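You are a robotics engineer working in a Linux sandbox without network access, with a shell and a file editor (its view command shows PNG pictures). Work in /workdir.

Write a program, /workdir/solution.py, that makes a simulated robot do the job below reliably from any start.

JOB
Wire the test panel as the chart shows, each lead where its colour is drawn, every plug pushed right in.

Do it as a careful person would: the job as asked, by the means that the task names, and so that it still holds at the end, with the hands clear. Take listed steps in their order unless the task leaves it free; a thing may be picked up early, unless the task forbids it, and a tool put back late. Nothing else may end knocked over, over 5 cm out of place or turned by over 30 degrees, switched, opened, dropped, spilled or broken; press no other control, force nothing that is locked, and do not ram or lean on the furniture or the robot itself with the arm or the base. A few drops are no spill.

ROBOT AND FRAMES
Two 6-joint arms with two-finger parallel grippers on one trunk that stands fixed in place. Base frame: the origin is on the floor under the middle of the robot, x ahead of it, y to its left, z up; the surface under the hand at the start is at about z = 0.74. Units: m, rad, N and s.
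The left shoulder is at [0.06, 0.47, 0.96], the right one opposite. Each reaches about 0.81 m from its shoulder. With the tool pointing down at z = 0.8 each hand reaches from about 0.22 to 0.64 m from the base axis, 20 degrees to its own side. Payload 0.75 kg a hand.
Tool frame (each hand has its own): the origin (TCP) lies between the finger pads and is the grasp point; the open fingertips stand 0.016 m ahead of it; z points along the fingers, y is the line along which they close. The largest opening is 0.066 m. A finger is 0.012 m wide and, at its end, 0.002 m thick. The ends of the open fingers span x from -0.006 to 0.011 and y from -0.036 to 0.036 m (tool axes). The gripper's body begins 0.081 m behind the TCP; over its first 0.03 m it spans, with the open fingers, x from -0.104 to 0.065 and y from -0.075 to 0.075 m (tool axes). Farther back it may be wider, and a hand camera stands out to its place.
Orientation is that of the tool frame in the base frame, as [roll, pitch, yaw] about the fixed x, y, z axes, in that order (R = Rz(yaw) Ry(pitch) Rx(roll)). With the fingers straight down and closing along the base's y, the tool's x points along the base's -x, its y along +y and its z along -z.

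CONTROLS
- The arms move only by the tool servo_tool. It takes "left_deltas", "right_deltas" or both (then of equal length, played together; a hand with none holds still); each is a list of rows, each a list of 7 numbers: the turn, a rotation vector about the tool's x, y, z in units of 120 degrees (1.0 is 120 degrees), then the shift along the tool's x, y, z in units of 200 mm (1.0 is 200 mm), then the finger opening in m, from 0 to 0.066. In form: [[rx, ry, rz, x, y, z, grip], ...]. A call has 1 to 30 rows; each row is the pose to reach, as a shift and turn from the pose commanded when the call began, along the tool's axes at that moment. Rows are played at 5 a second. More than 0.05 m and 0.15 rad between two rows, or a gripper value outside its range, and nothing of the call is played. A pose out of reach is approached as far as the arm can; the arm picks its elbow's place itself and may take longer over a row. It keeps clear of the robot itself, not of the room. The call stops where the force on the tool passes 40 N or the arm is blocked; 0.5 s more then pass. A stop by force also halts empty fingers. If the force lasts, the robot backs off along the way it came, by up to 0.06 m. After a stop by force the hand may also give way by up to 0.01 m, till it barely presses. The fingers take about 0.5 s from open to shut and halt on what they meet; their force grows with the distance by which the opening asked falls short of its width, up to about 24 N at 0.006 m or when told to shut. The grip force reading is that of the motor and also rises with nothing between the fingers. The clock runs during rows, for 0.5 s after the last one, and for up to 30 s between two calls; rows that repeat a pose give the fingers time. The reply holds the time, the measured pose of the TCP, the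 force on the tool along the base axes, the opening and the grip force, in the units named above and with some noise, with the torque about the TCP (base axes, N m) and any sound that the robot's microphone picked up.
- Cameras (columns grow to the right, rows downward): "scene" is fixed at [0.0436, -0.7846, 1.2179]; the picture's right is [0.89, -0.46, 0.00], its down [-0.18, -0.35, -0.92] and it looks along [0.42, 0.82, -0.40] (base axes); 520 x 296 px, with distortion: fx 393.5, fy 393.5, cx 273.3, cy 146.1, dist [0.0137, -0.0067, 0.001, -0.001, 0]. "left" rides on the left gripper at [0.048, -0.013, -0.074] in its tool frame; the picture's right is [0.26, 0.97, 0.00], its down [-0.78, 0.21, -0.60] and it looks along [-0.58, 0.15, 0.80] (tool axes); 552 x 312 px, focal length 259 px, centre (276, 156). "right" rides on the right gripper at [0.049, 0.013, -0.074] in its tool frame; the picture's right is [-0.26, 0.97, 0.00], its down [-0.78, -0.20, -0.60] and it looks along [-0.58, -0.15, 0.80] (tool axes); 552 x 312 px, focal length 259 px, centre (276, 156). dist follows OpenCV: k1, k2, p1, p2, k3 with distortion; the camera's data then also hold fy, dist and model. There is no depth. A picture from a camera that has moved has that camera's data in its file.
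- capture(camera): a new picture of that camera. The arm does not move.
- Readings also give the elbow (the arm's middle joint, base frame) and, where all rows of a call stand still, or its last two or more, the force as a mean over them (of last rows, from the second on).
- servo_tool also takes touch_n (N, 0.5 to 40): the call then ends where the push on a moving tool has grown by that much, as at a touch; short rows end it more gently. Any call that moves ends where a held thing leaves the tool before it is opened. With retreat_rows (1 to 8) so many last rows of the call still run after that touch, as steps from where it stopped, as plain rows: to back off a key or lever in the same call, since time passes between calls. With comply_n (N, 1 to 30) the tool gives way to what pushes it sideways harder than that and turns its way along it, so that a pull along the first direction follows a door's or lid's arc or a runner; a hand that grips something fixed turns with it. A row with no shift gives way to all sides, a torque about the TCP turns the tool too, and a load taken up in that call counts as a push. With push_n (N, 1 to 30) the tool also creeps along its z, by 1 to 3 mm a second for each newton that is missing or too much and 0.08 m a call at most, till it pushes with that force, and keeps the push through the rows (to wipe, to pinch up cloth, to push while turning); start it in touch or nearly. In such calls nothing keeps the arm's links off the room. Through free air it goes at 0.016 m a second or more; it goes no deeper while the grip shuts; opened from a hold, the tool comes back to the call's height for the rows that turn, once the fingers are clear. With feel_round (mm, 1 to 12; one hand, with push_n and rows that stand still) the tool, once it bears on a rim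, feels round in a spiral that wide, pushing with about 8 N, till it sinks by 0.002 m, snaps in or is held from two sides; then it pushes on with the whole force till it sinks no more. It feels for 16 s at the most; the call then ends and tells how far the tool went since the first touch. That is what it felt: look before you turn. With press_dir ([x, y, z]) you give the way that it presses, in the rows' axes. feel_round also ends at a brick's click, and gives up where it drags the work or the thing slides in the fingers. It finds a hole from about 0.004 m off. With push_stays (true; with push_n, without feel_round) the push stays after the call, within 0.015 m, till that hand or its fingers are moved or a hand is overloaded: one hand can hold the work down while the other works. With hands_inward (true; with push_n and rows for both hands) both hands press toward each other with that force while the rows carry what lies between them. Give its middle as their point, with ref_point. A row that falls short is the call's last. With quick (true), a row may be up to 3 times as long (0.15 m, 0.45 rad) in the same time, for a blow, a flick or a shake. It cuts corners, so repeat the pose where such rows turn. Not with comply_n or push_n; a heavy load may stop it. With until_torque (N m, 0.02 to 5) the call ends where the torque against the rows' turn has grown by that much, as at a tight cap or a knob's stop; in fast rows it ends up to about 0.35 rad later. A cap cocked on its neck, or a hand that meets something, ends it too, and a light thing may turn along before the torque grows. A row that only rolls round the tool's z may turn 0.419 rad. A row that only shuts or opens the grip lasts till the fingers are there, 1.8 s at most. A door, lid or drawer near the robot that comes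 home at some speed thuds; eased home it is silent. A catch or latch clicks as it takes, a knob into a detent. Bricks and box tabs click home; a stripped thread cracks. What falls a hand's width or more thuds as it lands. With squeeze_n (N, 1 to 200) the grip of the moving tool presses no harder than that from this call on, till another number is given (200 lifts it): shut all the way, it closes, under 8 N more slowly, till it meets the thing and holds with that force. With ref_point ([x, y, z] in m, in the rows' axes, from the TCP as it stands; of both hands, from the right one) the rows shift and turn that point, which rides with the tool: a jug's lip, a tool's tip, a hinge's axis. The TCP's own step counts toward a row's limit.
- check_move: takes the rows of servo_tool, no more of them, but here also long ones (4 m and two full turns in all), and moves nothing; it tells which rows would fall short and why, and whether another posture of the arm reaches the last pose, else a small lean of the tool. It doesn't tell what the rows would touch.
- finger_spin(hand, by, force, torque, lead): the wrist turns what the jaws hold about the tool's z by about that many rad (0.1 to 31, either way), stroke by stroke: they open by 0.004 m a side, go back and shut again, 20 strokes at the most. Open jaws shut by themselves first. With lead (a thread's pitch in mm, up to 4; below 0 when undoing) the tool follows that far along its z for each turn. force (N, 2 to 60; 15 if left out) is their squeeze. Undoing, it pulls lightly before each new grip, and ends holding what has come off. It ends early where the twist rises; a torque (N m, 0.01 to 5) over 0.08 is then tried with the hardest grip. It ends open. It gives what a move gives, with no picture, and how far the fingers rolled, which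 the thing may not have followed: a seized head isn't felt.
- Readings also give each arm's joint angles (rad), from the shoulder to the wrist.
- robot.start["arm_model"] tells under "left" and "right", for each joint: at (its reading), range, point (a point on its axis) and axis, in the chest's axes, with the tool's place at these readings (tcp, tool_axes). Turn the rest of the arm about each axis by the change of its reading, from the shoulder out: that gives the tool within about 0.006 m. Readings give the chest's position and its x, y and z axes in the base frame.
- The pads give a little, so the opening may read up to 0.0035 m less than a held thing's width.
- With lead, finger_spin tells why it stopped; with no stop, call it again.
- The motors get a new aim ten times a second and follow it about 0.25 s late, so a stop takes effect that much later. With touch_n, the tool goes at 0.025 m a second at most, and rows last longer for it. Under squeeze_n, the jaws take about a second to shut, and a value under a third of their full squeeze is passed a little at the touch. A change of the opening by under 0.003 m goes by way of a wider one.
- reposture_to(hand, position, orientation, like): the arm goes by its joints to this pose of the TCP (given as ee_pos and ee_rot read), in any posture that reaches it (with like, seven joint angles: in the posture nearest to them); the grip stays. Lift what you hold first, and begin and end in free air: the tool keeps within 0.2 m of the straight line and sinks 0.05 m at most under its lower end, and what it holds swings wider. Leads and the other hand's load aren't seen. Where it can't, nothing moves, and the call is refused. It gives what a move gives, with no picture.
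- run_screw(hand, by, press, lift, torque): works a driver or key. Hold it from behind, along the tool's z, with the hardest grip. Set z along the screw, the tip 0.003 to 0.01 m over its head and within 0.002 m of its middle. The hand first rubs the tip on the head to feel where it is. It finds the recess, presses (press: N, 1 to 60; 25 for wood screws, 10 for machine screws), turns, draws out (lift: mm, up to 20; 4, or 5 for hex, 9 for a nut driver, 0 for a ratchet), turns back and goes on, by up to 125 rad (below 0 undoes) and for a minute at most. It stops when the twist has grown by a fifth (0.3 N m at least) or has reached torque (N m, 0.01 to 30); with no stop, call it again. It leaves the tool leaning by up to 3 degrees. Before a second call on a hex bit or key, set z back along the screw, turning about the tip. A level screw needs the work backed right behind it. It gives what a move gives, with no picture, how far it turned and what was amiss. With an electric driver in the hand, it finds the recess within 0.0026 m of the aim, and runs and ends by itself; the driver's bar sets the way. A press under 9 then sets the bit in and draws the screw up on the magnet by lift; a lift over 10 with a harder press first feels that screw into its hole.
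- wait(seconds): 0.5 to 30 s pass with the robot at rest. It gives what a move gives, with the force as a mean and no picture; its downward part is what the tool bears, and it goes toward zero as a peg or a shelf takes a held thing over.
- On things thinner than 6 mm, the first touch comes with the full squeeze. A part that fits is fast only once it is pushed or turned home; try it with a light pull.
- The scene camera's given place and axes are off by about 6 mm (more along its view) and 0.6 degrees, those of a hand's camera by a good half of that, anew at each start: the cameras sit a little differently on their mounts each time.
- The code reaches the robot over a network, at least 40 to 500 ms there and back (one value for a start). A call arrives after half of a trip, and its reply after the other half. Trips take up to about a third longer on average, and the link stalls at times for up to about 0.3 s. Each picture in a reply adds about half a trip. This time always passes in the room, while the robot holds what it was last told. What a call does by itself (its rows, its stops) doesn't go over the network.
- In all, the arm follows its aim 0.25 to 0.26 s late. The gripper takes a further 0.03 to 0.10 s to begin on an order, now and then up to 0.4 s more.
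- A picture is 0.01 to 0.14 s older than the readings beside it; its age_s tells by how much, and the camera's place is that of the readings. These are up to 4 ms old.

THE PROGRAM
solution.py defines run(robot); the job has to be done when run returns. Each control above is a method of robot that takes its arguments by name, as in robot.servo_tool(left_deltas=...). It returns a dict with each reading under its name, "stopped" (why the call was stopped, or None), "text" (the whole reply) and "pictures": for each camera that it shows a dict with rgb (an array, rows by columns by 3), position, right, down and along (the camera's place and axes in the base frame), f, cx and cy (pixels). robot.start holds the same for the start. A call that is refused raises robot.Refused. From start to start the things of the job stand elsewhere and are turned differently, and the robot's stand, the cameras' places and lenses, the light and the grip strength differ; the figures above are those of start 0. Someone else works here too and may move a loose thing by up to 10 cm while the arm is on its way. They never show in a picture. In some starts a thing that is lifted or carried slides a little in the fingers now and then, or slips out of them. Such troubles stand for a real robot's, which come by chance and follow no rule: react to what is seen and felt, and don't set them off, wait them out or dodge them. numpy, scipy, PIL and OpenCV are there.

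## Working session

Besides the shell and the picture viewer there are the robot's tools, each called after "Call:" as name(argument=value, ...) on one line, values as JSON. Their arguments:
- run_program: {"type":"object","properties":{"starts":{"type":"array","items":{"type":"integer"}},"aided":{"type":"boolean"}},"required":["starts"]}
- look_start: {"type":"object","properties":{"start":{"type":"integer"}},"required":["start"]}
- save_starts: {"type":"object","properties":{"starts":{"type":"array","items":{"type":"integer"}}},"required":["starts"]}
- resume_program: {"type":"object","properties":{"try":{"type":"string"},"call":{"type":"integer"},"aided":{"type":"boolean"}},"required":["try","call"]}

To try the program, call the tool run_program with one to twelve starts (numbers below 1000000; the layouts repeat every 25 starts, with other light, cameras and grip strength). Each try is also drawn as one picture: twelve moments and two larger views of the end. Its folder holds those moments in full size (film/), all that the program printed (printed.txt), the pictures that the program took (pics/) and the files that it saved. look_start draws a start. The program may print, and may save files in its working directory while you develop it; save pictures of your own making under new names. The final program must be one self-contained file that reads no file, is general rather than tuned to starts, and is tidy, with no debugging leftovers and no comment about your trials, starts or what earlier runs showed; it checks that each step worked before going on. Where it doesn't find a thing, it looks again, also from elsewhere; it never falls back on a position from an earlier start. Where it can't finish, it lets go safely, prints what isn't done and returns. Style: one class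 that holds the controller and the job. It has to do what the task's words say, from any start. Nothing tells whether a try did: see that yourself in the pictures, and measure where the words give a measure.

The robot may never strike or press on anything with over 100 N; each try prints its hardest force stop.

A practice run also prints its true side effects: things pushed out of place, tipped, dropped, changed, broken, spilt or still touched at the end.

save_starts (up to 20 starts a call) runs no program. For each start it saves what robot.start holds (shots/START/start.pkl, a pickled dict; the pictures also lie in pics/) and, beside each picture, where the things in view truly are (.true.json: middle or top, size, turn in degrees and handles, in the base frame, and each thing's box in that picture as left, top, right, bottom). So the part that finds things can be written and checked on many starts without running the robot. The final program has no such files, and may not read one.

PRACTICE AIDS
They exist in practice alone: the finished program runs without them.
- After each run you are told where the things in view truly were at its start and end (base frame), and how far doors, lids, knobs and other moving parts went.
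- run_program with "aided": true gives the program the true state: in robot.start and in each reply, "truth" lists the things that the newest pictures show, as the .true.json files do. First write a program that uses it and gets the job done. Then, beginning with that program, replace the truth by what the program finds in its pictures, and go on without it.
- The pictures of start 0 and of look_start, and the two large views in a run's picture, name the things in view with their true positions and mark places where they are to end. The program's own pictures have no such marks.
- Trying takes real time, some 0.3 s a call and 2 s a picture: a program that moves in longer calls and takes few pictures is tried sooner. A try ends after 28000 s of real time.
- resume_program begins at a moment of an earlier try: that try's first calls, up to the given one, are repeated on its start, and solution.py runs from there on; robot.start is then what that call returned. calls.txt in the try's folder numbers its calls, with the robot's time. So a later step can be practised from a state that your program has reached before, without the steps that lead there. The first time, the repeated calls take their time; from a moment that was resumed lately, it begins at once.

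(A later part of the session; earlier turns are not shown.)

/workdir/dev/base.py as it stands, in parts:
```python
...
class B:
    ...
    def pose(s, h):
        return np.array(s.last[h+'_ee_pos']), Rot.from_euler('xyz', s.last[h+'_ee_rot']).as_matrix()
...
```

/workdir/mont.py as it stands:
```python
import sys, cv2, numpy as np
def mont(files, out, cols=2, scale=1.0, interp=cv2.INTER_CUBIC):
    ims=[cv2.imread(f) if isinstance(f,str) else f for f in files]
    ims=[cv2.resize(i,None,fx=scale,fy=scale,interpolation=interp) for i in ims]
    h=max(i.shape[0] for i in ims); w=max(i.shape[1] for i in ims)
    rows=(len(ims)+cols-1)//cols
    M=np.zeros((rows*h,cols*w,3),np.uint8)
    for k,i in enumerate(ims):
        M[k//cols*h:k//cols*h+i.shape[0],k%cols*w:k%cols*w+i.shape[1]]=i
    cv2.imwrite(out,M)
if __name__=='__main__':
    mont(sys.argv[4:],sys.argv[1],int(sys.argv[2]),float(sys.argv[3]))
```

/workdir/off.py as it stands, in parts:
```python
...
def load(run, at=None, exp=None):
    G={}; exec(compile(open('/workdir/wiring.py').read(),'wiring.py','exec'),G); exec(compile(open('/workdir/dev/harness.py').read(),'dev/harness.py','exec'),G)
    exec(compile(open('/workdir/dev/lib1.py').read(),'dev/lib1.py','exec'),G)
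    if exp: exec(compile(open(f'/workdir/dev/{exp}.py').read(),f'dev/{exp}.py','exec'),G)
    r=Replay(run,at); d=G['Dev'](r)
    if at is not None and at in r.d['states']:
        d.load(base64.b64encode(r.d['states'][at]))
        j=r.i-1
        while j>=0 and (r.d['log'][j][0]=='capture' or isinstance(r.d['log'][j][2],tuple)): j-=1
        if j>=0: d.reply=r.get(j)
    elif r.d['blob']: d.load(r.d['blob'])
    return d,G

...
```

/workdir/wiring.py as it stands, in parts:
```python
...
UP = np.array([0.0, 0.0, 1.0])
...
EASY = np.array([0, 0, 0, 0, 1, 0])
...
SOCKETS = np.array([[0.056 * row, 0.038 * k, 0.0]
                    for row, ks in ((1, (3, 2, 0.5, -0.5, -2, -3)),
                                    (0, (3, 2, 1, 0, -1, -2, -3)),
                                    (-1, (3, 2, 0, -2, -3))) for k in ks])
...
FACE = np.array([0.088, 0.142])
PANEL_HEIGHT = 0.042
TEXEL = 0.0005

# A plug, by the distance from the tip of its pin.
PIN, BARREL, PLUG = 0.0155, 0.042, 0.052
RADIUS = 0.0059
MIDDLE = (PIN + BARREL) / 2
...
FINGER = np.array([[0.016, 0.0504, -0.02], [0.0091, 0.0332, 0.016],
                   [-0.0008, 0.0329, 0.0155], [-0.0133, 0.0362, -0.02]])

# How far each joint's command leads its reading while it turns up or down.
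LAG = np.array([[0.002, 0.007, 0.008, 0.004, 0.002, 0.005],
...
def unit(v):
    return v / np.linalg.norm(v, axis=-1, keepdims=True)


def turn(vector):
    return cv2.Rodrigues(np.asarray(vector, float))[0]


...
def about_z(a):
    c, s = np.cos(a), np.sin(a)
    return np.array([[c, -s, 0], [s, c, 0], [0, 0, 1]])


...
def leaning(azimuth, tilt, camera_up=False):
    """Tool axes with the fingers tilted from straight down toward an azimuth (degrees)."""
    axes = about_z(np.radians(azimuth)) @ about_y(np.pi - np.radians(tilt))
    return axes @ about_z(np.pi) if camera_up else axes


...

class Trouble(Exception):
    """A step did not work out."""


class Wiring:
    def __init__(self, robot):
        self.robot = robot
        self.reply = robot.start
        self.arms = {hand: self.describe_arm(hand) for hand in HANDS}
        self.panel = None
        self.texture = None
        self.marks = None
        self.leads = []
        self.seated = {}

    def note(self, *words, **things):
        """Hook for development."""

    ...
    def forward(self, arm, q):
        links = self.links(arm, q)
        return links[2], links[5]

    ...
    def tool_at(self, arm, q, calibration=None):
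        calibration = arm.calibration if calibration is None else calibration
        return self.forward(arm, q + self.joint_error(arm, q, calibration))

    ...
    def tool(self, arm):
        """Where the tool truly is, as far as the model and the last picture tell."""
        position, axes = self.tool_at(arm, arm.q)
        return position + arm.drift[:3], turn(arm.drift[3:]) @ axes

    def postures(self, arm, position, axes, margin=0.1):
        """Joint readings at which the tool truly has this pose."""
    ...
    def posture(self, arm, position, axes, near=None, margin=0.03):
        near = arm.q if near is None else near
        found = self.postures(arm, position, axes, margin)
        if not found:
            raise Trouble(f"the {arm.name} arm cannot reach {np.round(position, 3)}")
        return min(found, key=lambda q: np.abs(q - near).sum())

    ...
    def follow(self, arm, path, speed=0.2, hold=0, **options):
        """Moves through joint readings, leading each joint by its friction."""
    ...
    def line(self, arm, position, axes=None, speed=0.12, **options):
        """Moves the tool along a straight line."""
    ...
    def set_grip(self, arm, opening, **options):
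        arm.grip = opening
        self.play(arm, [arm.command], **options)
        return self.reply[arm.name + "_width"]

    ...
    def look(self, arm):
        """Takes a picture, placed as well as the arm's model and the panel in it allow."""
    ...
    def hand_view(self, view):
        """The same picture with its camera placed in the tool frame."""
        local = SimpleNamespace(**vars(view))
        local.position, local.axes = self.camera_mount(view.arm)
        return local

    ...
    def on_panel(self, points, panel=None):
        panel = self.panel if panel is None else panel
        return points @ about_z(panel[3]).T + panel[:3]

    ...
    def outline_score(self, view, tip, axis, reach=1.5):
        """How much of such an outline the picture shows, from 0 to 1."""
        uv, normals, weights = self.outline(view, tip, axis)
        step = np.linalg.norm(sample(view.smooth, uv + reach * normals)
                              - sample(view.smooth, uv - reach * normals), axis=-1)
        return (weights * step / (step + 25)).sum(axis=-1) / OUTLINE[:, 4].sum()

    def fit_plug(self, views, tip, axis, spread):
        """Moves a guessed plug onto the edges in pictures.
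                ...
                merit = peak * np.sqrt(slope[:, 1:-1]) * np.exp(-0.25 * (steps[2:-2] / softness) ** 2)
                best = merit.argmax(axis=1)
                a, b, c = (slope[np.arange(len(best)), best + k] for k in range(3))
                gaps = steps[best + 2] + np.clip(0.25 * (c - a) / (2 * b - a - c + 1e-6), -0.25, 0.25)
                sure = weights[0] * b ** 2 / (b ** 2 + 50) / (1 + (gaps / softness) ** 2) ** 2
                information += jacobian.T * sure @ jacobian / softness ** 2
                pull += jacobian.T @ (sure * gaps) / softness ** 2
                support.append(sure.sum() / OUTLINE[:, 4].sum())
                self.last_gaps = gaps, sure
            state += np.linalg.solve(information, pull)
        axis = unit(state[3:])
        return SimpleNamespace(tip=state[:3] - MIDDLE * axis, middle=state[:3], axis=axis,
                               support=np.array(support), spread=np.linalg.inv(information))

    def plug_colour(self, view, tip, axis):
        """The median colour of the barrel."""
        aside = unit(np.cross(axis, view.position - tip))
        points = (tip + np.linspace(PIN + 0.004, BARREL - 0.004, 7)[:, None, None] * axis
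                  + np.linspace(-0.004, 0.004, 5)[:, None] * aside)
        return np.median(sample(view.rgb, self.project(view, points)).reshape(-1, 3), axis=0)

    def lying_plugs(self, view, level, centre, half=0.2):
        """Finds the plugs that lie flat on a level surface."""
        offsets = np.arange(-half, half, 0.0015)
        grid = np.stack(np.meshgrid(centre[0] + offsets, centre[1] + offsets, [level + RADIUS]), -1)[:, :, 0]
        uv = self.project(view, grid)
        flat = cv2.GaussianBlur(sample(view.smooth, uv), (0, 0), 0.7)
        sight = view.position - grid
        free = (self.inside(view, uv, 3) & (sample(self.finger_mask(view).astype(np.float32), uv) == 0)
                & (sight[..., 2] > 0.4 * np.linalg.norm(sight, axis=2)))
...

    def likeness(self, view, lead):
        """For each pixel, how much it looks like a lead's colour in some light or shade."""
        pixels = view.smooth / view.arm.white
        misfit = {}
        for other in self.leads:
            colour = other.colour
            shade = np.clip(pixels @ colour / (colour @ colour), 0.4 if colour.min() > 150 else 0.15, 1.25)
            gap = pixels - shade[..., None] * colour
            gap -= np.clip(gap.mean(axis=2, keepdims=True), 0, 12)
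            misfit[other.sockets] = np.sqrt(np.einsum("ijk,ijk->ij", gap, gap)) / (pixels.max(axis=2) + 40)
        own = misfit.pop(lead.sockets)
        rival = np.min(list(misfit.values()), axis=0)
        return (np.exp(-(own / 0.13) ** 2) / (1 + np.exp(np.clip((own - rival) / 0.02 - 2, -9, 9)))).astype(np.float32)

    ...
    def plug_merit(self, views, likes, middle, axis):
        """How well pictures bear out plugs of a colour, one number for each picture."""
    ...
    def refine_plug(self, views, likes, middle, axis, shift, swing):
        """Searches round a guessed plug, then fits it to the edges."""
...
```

View /workdir/v/a.png

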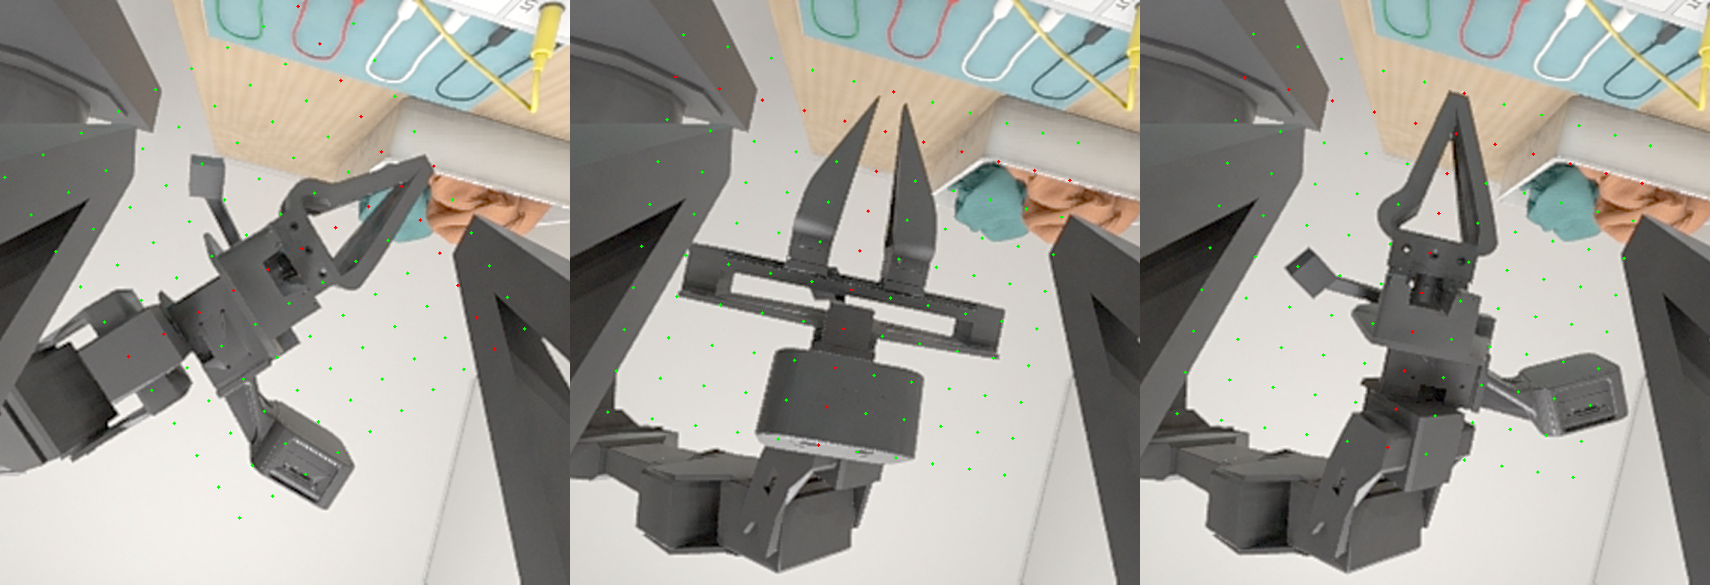

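```bash
cd /workdir && python - <<'E'
s=open('wiring.py').read()
s=s.replace('''# How far each joint's command''','''# The hand's parts, each from one cross-section to another: x from, x to, y from, y to, z.
FINGER_PARTS = [((-0.001, 0.009, 0, 0.002, 0.016), (-0.025, 0.027, 0.003, 0.021, -0.045)),
                ((-0.025, 0.025, 0.004, 0.022, -0.056), (-0.02, 0.02, 0.006, 0.026, -0.08))]
BODY_PARTS = [((-0.023, 0.023, -0.075, 0.075, -0.081), (-0.023, 0.023, -0.075, 0.075, -0.103)),
              ((-0.03, 0.03, -0.025, 0.025, -0.12), (-0.03, 0.03, -0.03, 0.03, -0.22)),
              ((-0.098, -0.055, -0.026, 0.026, -0.095), (-0.105, -0.06, -0.026, 0.026, -0.125)),
              ((0.047, 0.062, -0.022, 0.022, -0.073), (0.05, 0.065, -0.022, 0.022, -0.092))]
# The place between the pads where a barrel is held, and the openings used round a plug.
PINCH = np.array([0.004, 0.0, 0.0098])
AROUND, CLEAR = 0.03, 0.022

# How far each joint's command''')
s=s.replace('''class Trouble(Exception):''','''def skin(parts):
    """Points about a centimetre apart on the surface of parts of the hand."""
    points = []
    for first, last in np.array(parts):
        levels = int(abs(last[4] - first[4]) / 0.011) + 2
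        for level, (x0, x1, y0, y1, z) in enumerate(np.linspace(first, last, levels)):
            xs, ys = (np.linspace(a, b, int((b - a) / 0.012) + 2) for a, b in ((x0, x1), (y0, y1)))
            points += [(x, y, z) for x in xs for y in ys
                       if level == 0 or x in (xs[0], xs[-1]) or y in (ys[0], ys[-1])]
    return np.array(points)


class Trouble(Exception):''')
s=s.replace("        self.leads = []\n        self.seated = {}\n","        self.leads = []\n        self.seated = {}\n        self.skins = skin(FINGER_PARTS), skin(BODY_PARTS)\n")
a=s.index("    def lying_plugs(self"); b=s.index("    def likeness(self")
s=s[:a]+s[b:]
a=s.index("    def plug_colour(self"); b=s.index("    def likeness(self")
s=s[:a]+s[b:]
s=s.replace("                self.last_gaps = gaps, sure\n","")
s+='''
    # ------------------------------------------------------------------- planning

    def room(self, position, axes, opening):
        """The hand's room from solid things, and how far it intrudes where cables rise."""
        finger = self.skins[0] + [0, opening / 2, 0]
        points = np.vstack([finger, finger * [1, -1, 1], self.skins[1]])
        margin = np.interp(points[:, 2], [-0.08, 0.016], [0.003, 0.0])
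        x, y, z = ((position + points @ axes.T - self.panel[:3]) @ about_z(self.panel[3])).T
        beyond = np.array([np.abs(x) - FACE[0], np.abs(y) - FACE[1], z])
        gaps = [z + PANEL_HEIGHT + 0.001,
                np.linalg.norm(np.maximum(beyond, 0), axis=0) + np.minimum(beyond.max(axis=0), 0),
                np.max([0.9 * (CHART[0] + 0.45 * z - x), np.abs(y) - CHART[1], z - CHART[2]], axis=0)]
        crowding = 0
        for number in self.seated:
            away = np.hypot(x - SOCKETS[number, 0], y - SOCKETS[number, 1])
            gaps.append(np.hypot(away, np.maximum(z - PLUG + PIN + 0.003, 0)) - RADIUS)
            crowding += np.max(np.clip(1 - away / 0.035, 0, 1) * np.clip((0.085 - z) / 0.04, 0, 1))
        return (np.min(gaps, axis=0) - margin).min(), crowding

    def easy_posture(self, arm, position, axes):
        """The posture for a pose with the wrist bent forward, clear of its limits; or None."""
        return next((q for q in self.postures(arm, position, axes, 0.15) if q[4] > 0.22), None)

    @staticmethod
    def strain(q):
        """A cost for postures near the end of the reach or with a nearly straight wrist."""
        return 3 * max(0.9 - q[2], 0) + 3 * max(0.45 - q[4], 0) + 0.1 * abs(q[3]) + 0.05 * abs(q[5])

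    @staticmethod
    def grasped(angle):
        """A plug in the tool frame, its pin turned from the fingers toward the camera by an angle."""
        axis = -np.array([np.sin(np.radians(angle)), 0, np.cos(np.radians(angle))])
        return SimpleNamespace(tip=PINCH - (MIDDLE + 0.001) * axis, axis=axis)

    @staticmethod
    def angle_of(held):
        return np.degrees(np.arctan2(-held.axis[0], -held.axis[2]))

    @staticmethod
    def upright(held, azimuth):
        """Tool axes that make a held plug vertical, with the fingers leaning toward an azimuth."""
        ahead = unit(UP - held.axis * held.axis[2])
        return about_z(np.radians(azimuth)) @ np.array([ahead, np.cross(held.axis, ahead), held.axis])

    def best_way_in(self, arm, held, number):
        """The cost and azimuth of the best way to put a held plug into a socket."""
        socket, ways = self.on_panel(SOCKETS[number]), [(np.inf, None)]
        for azimuth in range(-120, 121, 10):
            axes = self.upright(held, azimuth)
            position = socket - PIN * UP - axes @ held.tip
            low = self.easy_posture(arm, position - 0.008 * UP, axes)
            if low is None or self.easy_posture(arm, position + 0.06 * UP, axes) is None:
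                continue
            room, crowding = self.room(position + 0.002 * UP, axes, CLEAR)
            if room > -0.004:
                ways.append((self.strain(low) + 0.7 * crowding + 400 * max(0.001 - room, 0)
                             + abs(azimuth + 25 * arm.side) / 150, azimuth))
        return min(ways, key=lambda way: way[0])

    def plan(self, plug, numbers):
        """Chooses the hand and grasp for a plug, and what to do with it next."""
        plans = []
        across = unit(np.cross(plug.axis, [0.01, 0.02, 1]))
        for arm in self.arms.values():
            ways = {angle: min((self.best_way_in(arm, self.grasped(angle), number)[0] + extra, number)
                               for number, extra in numbers.items()) for angle in (PIVOTED, 45)}
            for angle in (PIVOTED, 45, 60, 75, 90, 105):
                choices = [(ways[PIVOTED][0] + 1.5, ways[PIVOTED][1], True), (8, None, False)]
                if angle in ways:
                    choices.append((*ways[angle], False))
                onward, number, pivot = min(choices, key=lambda choice: choice[0])
                held = self.grasped(angle)
                for roll in np.radians(range(0, 360, 12)):
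                    ahead = (np.sin(np.radians(angle)) * turn(roll * plug.axis) @ across
                             - np.cos(np.radians(angle)) * plug.axis)
                    if ahead[2] > -0.4:
                        continue
                    closing = unit(np.cross(plug.axis, ahead))
                    axes = np.array([np.cross(closing, ahead), closing, ahead]).T
                    position = plug.tip - axes @ held.tip
                    q = self.easy_posture(arm, position, axes)
                    if q is None or self.easy_posture(arm, position + 0.05 * UP, axes) is None:
                        continue
                    room, crowding = self.room(position + 0.002 * UP, axes, AROUND)
                    if room > -0.003:
                        cost = (onward + self.strain(q) + 0.5 * crowding + 500 * max(-room, 0)
                                + 3 * closing[2] ** 2 + abs(angle - 45) / 100)
                        plans.append(SimpleNamespace(cost=cost, arm=arm, axes=axes, held=held,
                                                     number=number, pivot=pivot))
        if not plans:
            raise Trouble("a plug lies where no hand can take it")
        return min(plans, key=lambda plan: plan.cost)

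    def within_reach(self, arm, position, axes):
        """The posture for a pose, or for the nearest one toward the shoulder."""
        for share in np.arange(0, 0.6, 0.015):
            q = self.easy_posture(arm, position + share * (arm.shoulder - position) * [1, 1, 0], axes)
            if q is not None:
                return q
        raise Trouble(f"the {arm.name} arm cannot reach {np.round(position, 3)}")

    def blend(self, arm, first, last):
        """Postures that turn the wrist's joints evenly while the TCP keeps to a straight line."""
        start, end = self.forward(arm, first)[0], self.forward(arm, last)[0]
        count = int(max(np.abs(last - first).max() / 0.1, np.linalg.norm(end - start) / 0.025)) + 1
        path = []
        for share in np.arange(1, count) / count:
            q = first + share * (last - first)
            for _ in range(3):
                here = self.forward(arm, q)[0]
                jacobian = np.array([self.forward(arm, q + d)[0] - here for d in 1e-4 * np.eye(6)[:3]]).T / 1e-4
                q[:3] += np.linalg.solve(jacobian.T @ jacobian + 0.001 * np.eye(3),
                                         jacobian.T @ (start + share * (end - start) - here))
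                q[2] = max(q[2], 0.5)
            path.append(q)
        return path + [last]

    def travel(self, arm, position, axes, height=0.14, speed=0.2):
        """Goes up, across at a height over the panel's face, and down to a pose."""
        goal = self.easy_posture(arm, position, axes)
        if goal is None:
            goal = self.posture(arm, position, axes, EASY)
        here, now = self.tool(arm)
        for extra in (0, 0.03, 0.06, 0.1, 0.15):
            level = self.panel[2] + height + extra
            back = np.array([0.6 * extra, 0, 0])
            stops = [arm.q] + [q if p[2] > level - 0.003 else self.raised(arm, q, np.r_[p[:2], level] - back)
                               for p, q in ((here, arm.q), (position, goal))] + [goal]
            legs = [self.blend(arm, a, b) for a, b in zip(stops, stops[1:])]
            if min(self.room(*self.tool_at(arm, q), arm.grip)[0] for q in legs[1]) > 0.012:
                break
        return self.follow(arm, sum(legs, []), speed)

    def raised(self, arm, q, position):
        """A posture like a given one, with the TCP at or near another place."""
        axes = self.tool_at(arm, q)[1]
        for share in np.arange(0, 0.6, 0.015):
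            for other in self.postures(arm, position + share * (arm.shoulder - position) * [1, 1, 0], axes, 0.03):
                if other[4] * q[4] > 0 and np.abs(other - q).max() < 2:
                    return other
        return q

    # ------------------------------------------------------------------- handling

    def check_hold(self, arm, view, lead, doubt=1.0):
        """Measures how the plug sits between the fingers."""
        if not 0.007 < self.reply[arm.name + "_width"] < 0.0135:
            raise Trouble("the plug is not between the fingers")
        local, held = self.hand_view(view), arm.held
        angles, slides, depths = (grid.ravel() for grid in np.meshgrid(
            self.angle_of(held) + doubt * np.arange(-6, 6.1, 3), np.arange(-3, 3.1, 0.75 / doubt) * 0.001 * doubt,
            np.arange(-2, 2.1, 1) * 0.001 * doubt))
        axes = -np.c_[np.sin(np.radians(angles)), 0 * angles, np.cos(np.radians(angles))]
        tips = (held.tip + MIDDLE * held.axis + (slides[:, None] - MIDDLE) * axes
                + depths[:, None] * np.cross(axes, [0, 1, 0]))
        best = self.outline_score(local, tips, axes, 1.0).argmax()
        tip, axis = (tips[best] + held.tip) / 2, unit(axes[best] + held.axis)
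        slide = (tips[best] - tip) @ axis
        fit = self.fit_plug([local], tips[best], axes[best], np.diag([0.0015, 0.0004, 0.0015, 0.06, 0.015, 0.06]) ** 2)
        self.note("hold", 1000 * fit.tip, self.angle_of(fit), fit.support, "was", 1000 * held.tip, self.angle_of(held))
        if fit.support[0] > 0.2:
            arm.held = fit

    def take(self, plan, plug, lead, views):
        """Grasps a plug as planned, looking at it again on the way."""
        arm, axes = plan.arm, plan.axes
        arm.grip = AROUND
        retreat = unit(UP - axes[:, 2])
        self.travel(arm, plug.tip - axes @ plan.held.tip + 0.05 * retreat, axes)
        for distance in (0.015, 0.0):
            view = self.look(arm)
            seen = self.refine_plug([view] + views, [self.likeness(v, lead) for v in [view] + views],
                                    plug.middle, plug.axis, 0.004, 0.1)
            seen = self.fit_plug([view], seen.tip, seen.axis, np.diag([0.002] * 3 + [0.04] * 3) ** 2)
            merit = self.plug_merit([view], [self.likeness(view, lead)], seen.middle[None], seen.axis[None])[0, 0]
            self.note("plug", seen.middle, seen.axis, seen.support, merit, 1000 * (seen.middle - plug.middle))
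            if merit < 0.25:
                raise Trouble("the plug is not where it was seen")
            axes = turn(np.cross(plug.axis, seen.axis)) @ axes
            plug, views = seen, [view]
            position = plug.tip - axes @ plan.held.tip + distance * retreat
            position[2] += max(0, self.panel[2] - PANEL_HEIGHT - (position + axes @ FINGER[2] * [1, 0, 1])[2])
            self.line(arm, position, axes, speed=0.06)
        position, axes = self.tool(arm)
        width = self.set_grip(arm, 0.0)
        arm.held = SimpleNamespace(tip=axes.T @ (plug.tip - position) * [1, 0, 1],
                                   axis=unit(axes.T @ plug.axis * [1, 0, 1]))
        self.note("width", width)
        self.line(arm, position + 0.03 * UP)
        self.check_hold(arm, self.look(arm), lead)

    def pivot(self, arm, lead, squeeze=None):
        """Turns the plug between the pads by pressing its rear on the panel's front edge."""
        held = arm.held
        centre = held.tip + (PINCH - held.tip) @ held.axis * held.axis
        lever = 0.048 - (centre - held.tip) @ held.axis
        angles = np.radians(np.linspace(self.angle_of(held), PIVOTED, 7))[:, None]
        rear, under = (np.hstack([-a, 0 * a, b]) for a, b in
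                       ((np.sin(angles), -np.cos(angles)), (np.cos(angles), np.sin(angles))))
        contacts = centre + lever * rear + 0.0032 * under
        contacts = np.vstack([contacts[0] + 0.008 * under[0], contacts])
        axes = about_z(self.panel[3]) @ leaning(0, 10)
        here = self.tool(arm)[0]
        spots = []
        for y in np.arange(-0.12, 0.121, 0.01):
            edge = self.on_panel(np.array([-FACE[0], y, 0]))
            q = self.easy_posture(arm, edge - axes @ contacts[0] + 0.03 * UP, axes)
            if q is not None:
                spots.append((self.strain(q) + 8 * np.linalg.norm(edge - here), edge))
        if not spots:
            raise Trouble("the panel's edge is out of reach")
        edge = min(spots, key=lambda spot: spot[0])[1]
        self.travel(arm, edge - axes @ contacts[0] + 0.02 * UP, axes, 0.05)
        self.line(arm, edge - axes @ contacts[0], axes)
        if squeeze:
            self.set_grip(arm, 0.0, squeeze_n=squeeze)
        for contact in contacts[1:]:
            self.follow(arm, [self.posture(arm, edge - axes @ contact, axes)], hold=1)
            self.check_hold(arm, self.look(arm), lead, 3)
            self.note(self.reply[arm.name + "_ft_force"], 1000 * (self.tool(arm)[0] - edge + axes @ contact))
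        if squeeze:
            self.set_grip(arm, 0.0, squeeze_n=200)
        self.line(arm, edge - axes @ contacts[-1] - 0.012 * axes[:, 2] + 0.012 * axes[:, 0])
        self.line(arm, self.tool(arm)[0] + 0.05 * UP)
        self.check_hold(arm, self.look(arm), lead, 3)
'''
s=s.replace("TEXEL = 0.0005\n","""TEXEL = 0.0005
# The space kept free for the chart behind the panel: its front at the face's level, half width, top.
CHART = (0.135, 0.19, 0.19)
""")
s=s.replace("AROUND, CLEAR = 0.03, 0.022\n","AROUND, CLEAR = 0.03, 0.022\n# The angle in degrees between the fingers and a plug that has been turned on the panel's edge.\nPIVOTED = 30\n")
open('wiring.py','w').write(s)
E
cat > dev/lib1.py <<'E'
def tip_err(d, arm, k):
    t, A = d.tool(arm); return 1000*(t + A@arm.held.tip - d.on_panel(SOCKETS[k]))
E
cat > dev/t5.py <<'E'
import sys,time; sys.path.insert(0,'/workdir')
from off import *
d,G=load('017_start0',93); d.skins=G['skin'](G['FINGER_PARTS']),G['skin'](G['BODY_PARTS']); print([len(x) for x in d.skins])
t=time.time(); p=d.plan(d.plug,{12:0}); print(time.time()-t,p.cost,p.arm.name,p.axes[:,2],d.angle_of(p.held),p.number,p.pivot)
P=d.panel.copy(); d.seated={}
for sh in ((0,0),(0.05,-0.05),(0.05,0.1)):
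    d.panel=P+[sh[0],sh[1],0,0]
    for arm in d.arms.values():
        for a in (30,45):
            print(sh,arm.name[0],a,' '.join('%d:%s'%(k,'-' if c[1] is None else '%.1f/%d'%c) for k in range(18) for c in [d.best_way_in(arm,d.grasped(a),k)]))
E
python dev/t5.py
```

```text
[118, 525]
0.4279155731201172 2.0525761714641213 right [ 0.1631  0.4678 -0.8686] 45.0 12 False
(0, 0) l 30 0:0.1/-30 1:0.1/-30 2:0.1/-30 3:0.4/-50 4:- 5:- 6:0.1/-20 7:0.1/-30 8:0.1/-30 9:0.1/-30 10:0.1/-30 11:- 12:- 13:0.2/-20 14:0.2/-20 15:0.1/-30 16:0.2/-40 17:-
(0, 0) l 45 0:0.3/-10 1:0.3/-10 2:0.2/-20 3:0.2/-20 4:- 5:- 6:0.3/-10 7:0.3/-10 8:0.2/-20 9:0.2/-20 10:0.2/-30 11:0.2/-30 12:- 13:0.3/-20 14:0.3/-20 15:0.2/-20 16:0.2/-30 17:0.2/-40
(0, 0) r 30 0:- 1:0.4/50 2:0.1/30 3:0.1/30 4:0.1/30 5:0.1/20 6:0.3/50 7:0.1/30 8:0.1/30 9:0.1/30 10:0.1/30 11:0.1/20 12:0.2/10 13:0.1/30 14:0.1/30 15:0.1/30 16:0.2/20 17:0.3/10
(0, 0) r 45 0:0.2/40 1:0.2/30 2:0.2/20 3:0.2/20 4:0.3/10 5:0.3/10 6:0.2/30 7:0.2/30 8:0.2/20 9:0.2/20 10:0.3/20 11:0.3/10 12:0.4/10 13:0.2/30 14:0.2/20 15:0.3/20 16:0.3/20 17:0.3/20
(0.05, -0.05) l 30 0:0.1/-30 1:0.3/-40 2:- 3:- 4:- 5:- 6:0.1/-30 7:0.1/-30 8:0.1/-40 9:- 10:- 11:- 12:- 13:0.1/-30 14:0.1/-30 15:0.1/-40 16:- 17:-
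(0.05, -0.05) l 45 0:0.3/-10 1:0.2/-20 2:0.4/-50 3:- 4:- 5:- 6:0.3/-10 7:0.2/-20 8:0.2/-20 9:0.1/-30 10:- 11:- 12:- 13:0.3/-20 14:0.2/-20 15:0.2/-30 16:- 17:-
(0.05, -0.05) r 30 0:- 1:0.3/40 2:0.1/30 3:0.1/30 4:0.0/30 5:0.1/20 6:0.1/40 7:0.1/30 8:0.1/30 9:0.1/30 10:0.1/30 11:0.2/20 12:0.2/10 13:0.1/30 14:0.1/30 15:0.1/30 16:0.2/10 17:0.3/10
(0.05, -0.05) r 45 0:0.1/30 1:0.2/20 2:0.3/10 3:0.3/10 4:0.4/0 5:0.4/0 6:0.2/30 7:0.2/20 8:0.2/20 9:0.3/10 10:0.3/10 11:0.4/10 12:0.4/0 13:0.2/30 14:0.2/20 15:0.3/20 16:0.4/10 17:0.4/10
(0.05, 0.1) l 30 0:0.2/-10 1:0.1/-20 2:0.1/-30 3:0.1/-30 4:0.4/-40 5:- 6:0.3/0 7:0.2/-10 8:0.1/-20 9:0.1/-30 10:0.1/-30 11:0.1/-30 12:0.2/-50 13:0.3/0 14:0.2/-10 15:0.1/-20 16:0.1/-30 17:0.1/-30
(0.05, 0.1) l 45 0:0.4/0 1:0.4/0 2:0.3/-10 3:0.3/-10 4:0.2/-20 5:0.1/-30 6:0.4/0 7:0.4/0 8:0.3/-10 9:0.3/-10 10:0.3/-10 11:0.2/-20 12:0.2/-20 13:0.4/-10 14:0.4/-10 15:0.3/-10 16:0.2/-20 17:0.2/-20
(0.05, 0.1) r 30 0:- 1:- 2:- 3:- 4:0.3/40 5:0.1/30 6:- 7:- 8:- 9:- 10:0.1/30 11:0.1/30 12:0.1/30 13:- 14:- 15:0.1/30 16:0.1/30 17:0.1/30
(0.05, 0.1) r 45 0:- 1:- 2:- 3:0.2/40 4:0.2/20 5:0.2/20 6:- 7:- 8:- 9:0.1/30 10:0.2/30 11:0.2/20 12:0.2/20 13:- 14:- 15:0.2/30 16:0.2/20 17:0.3/20
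```

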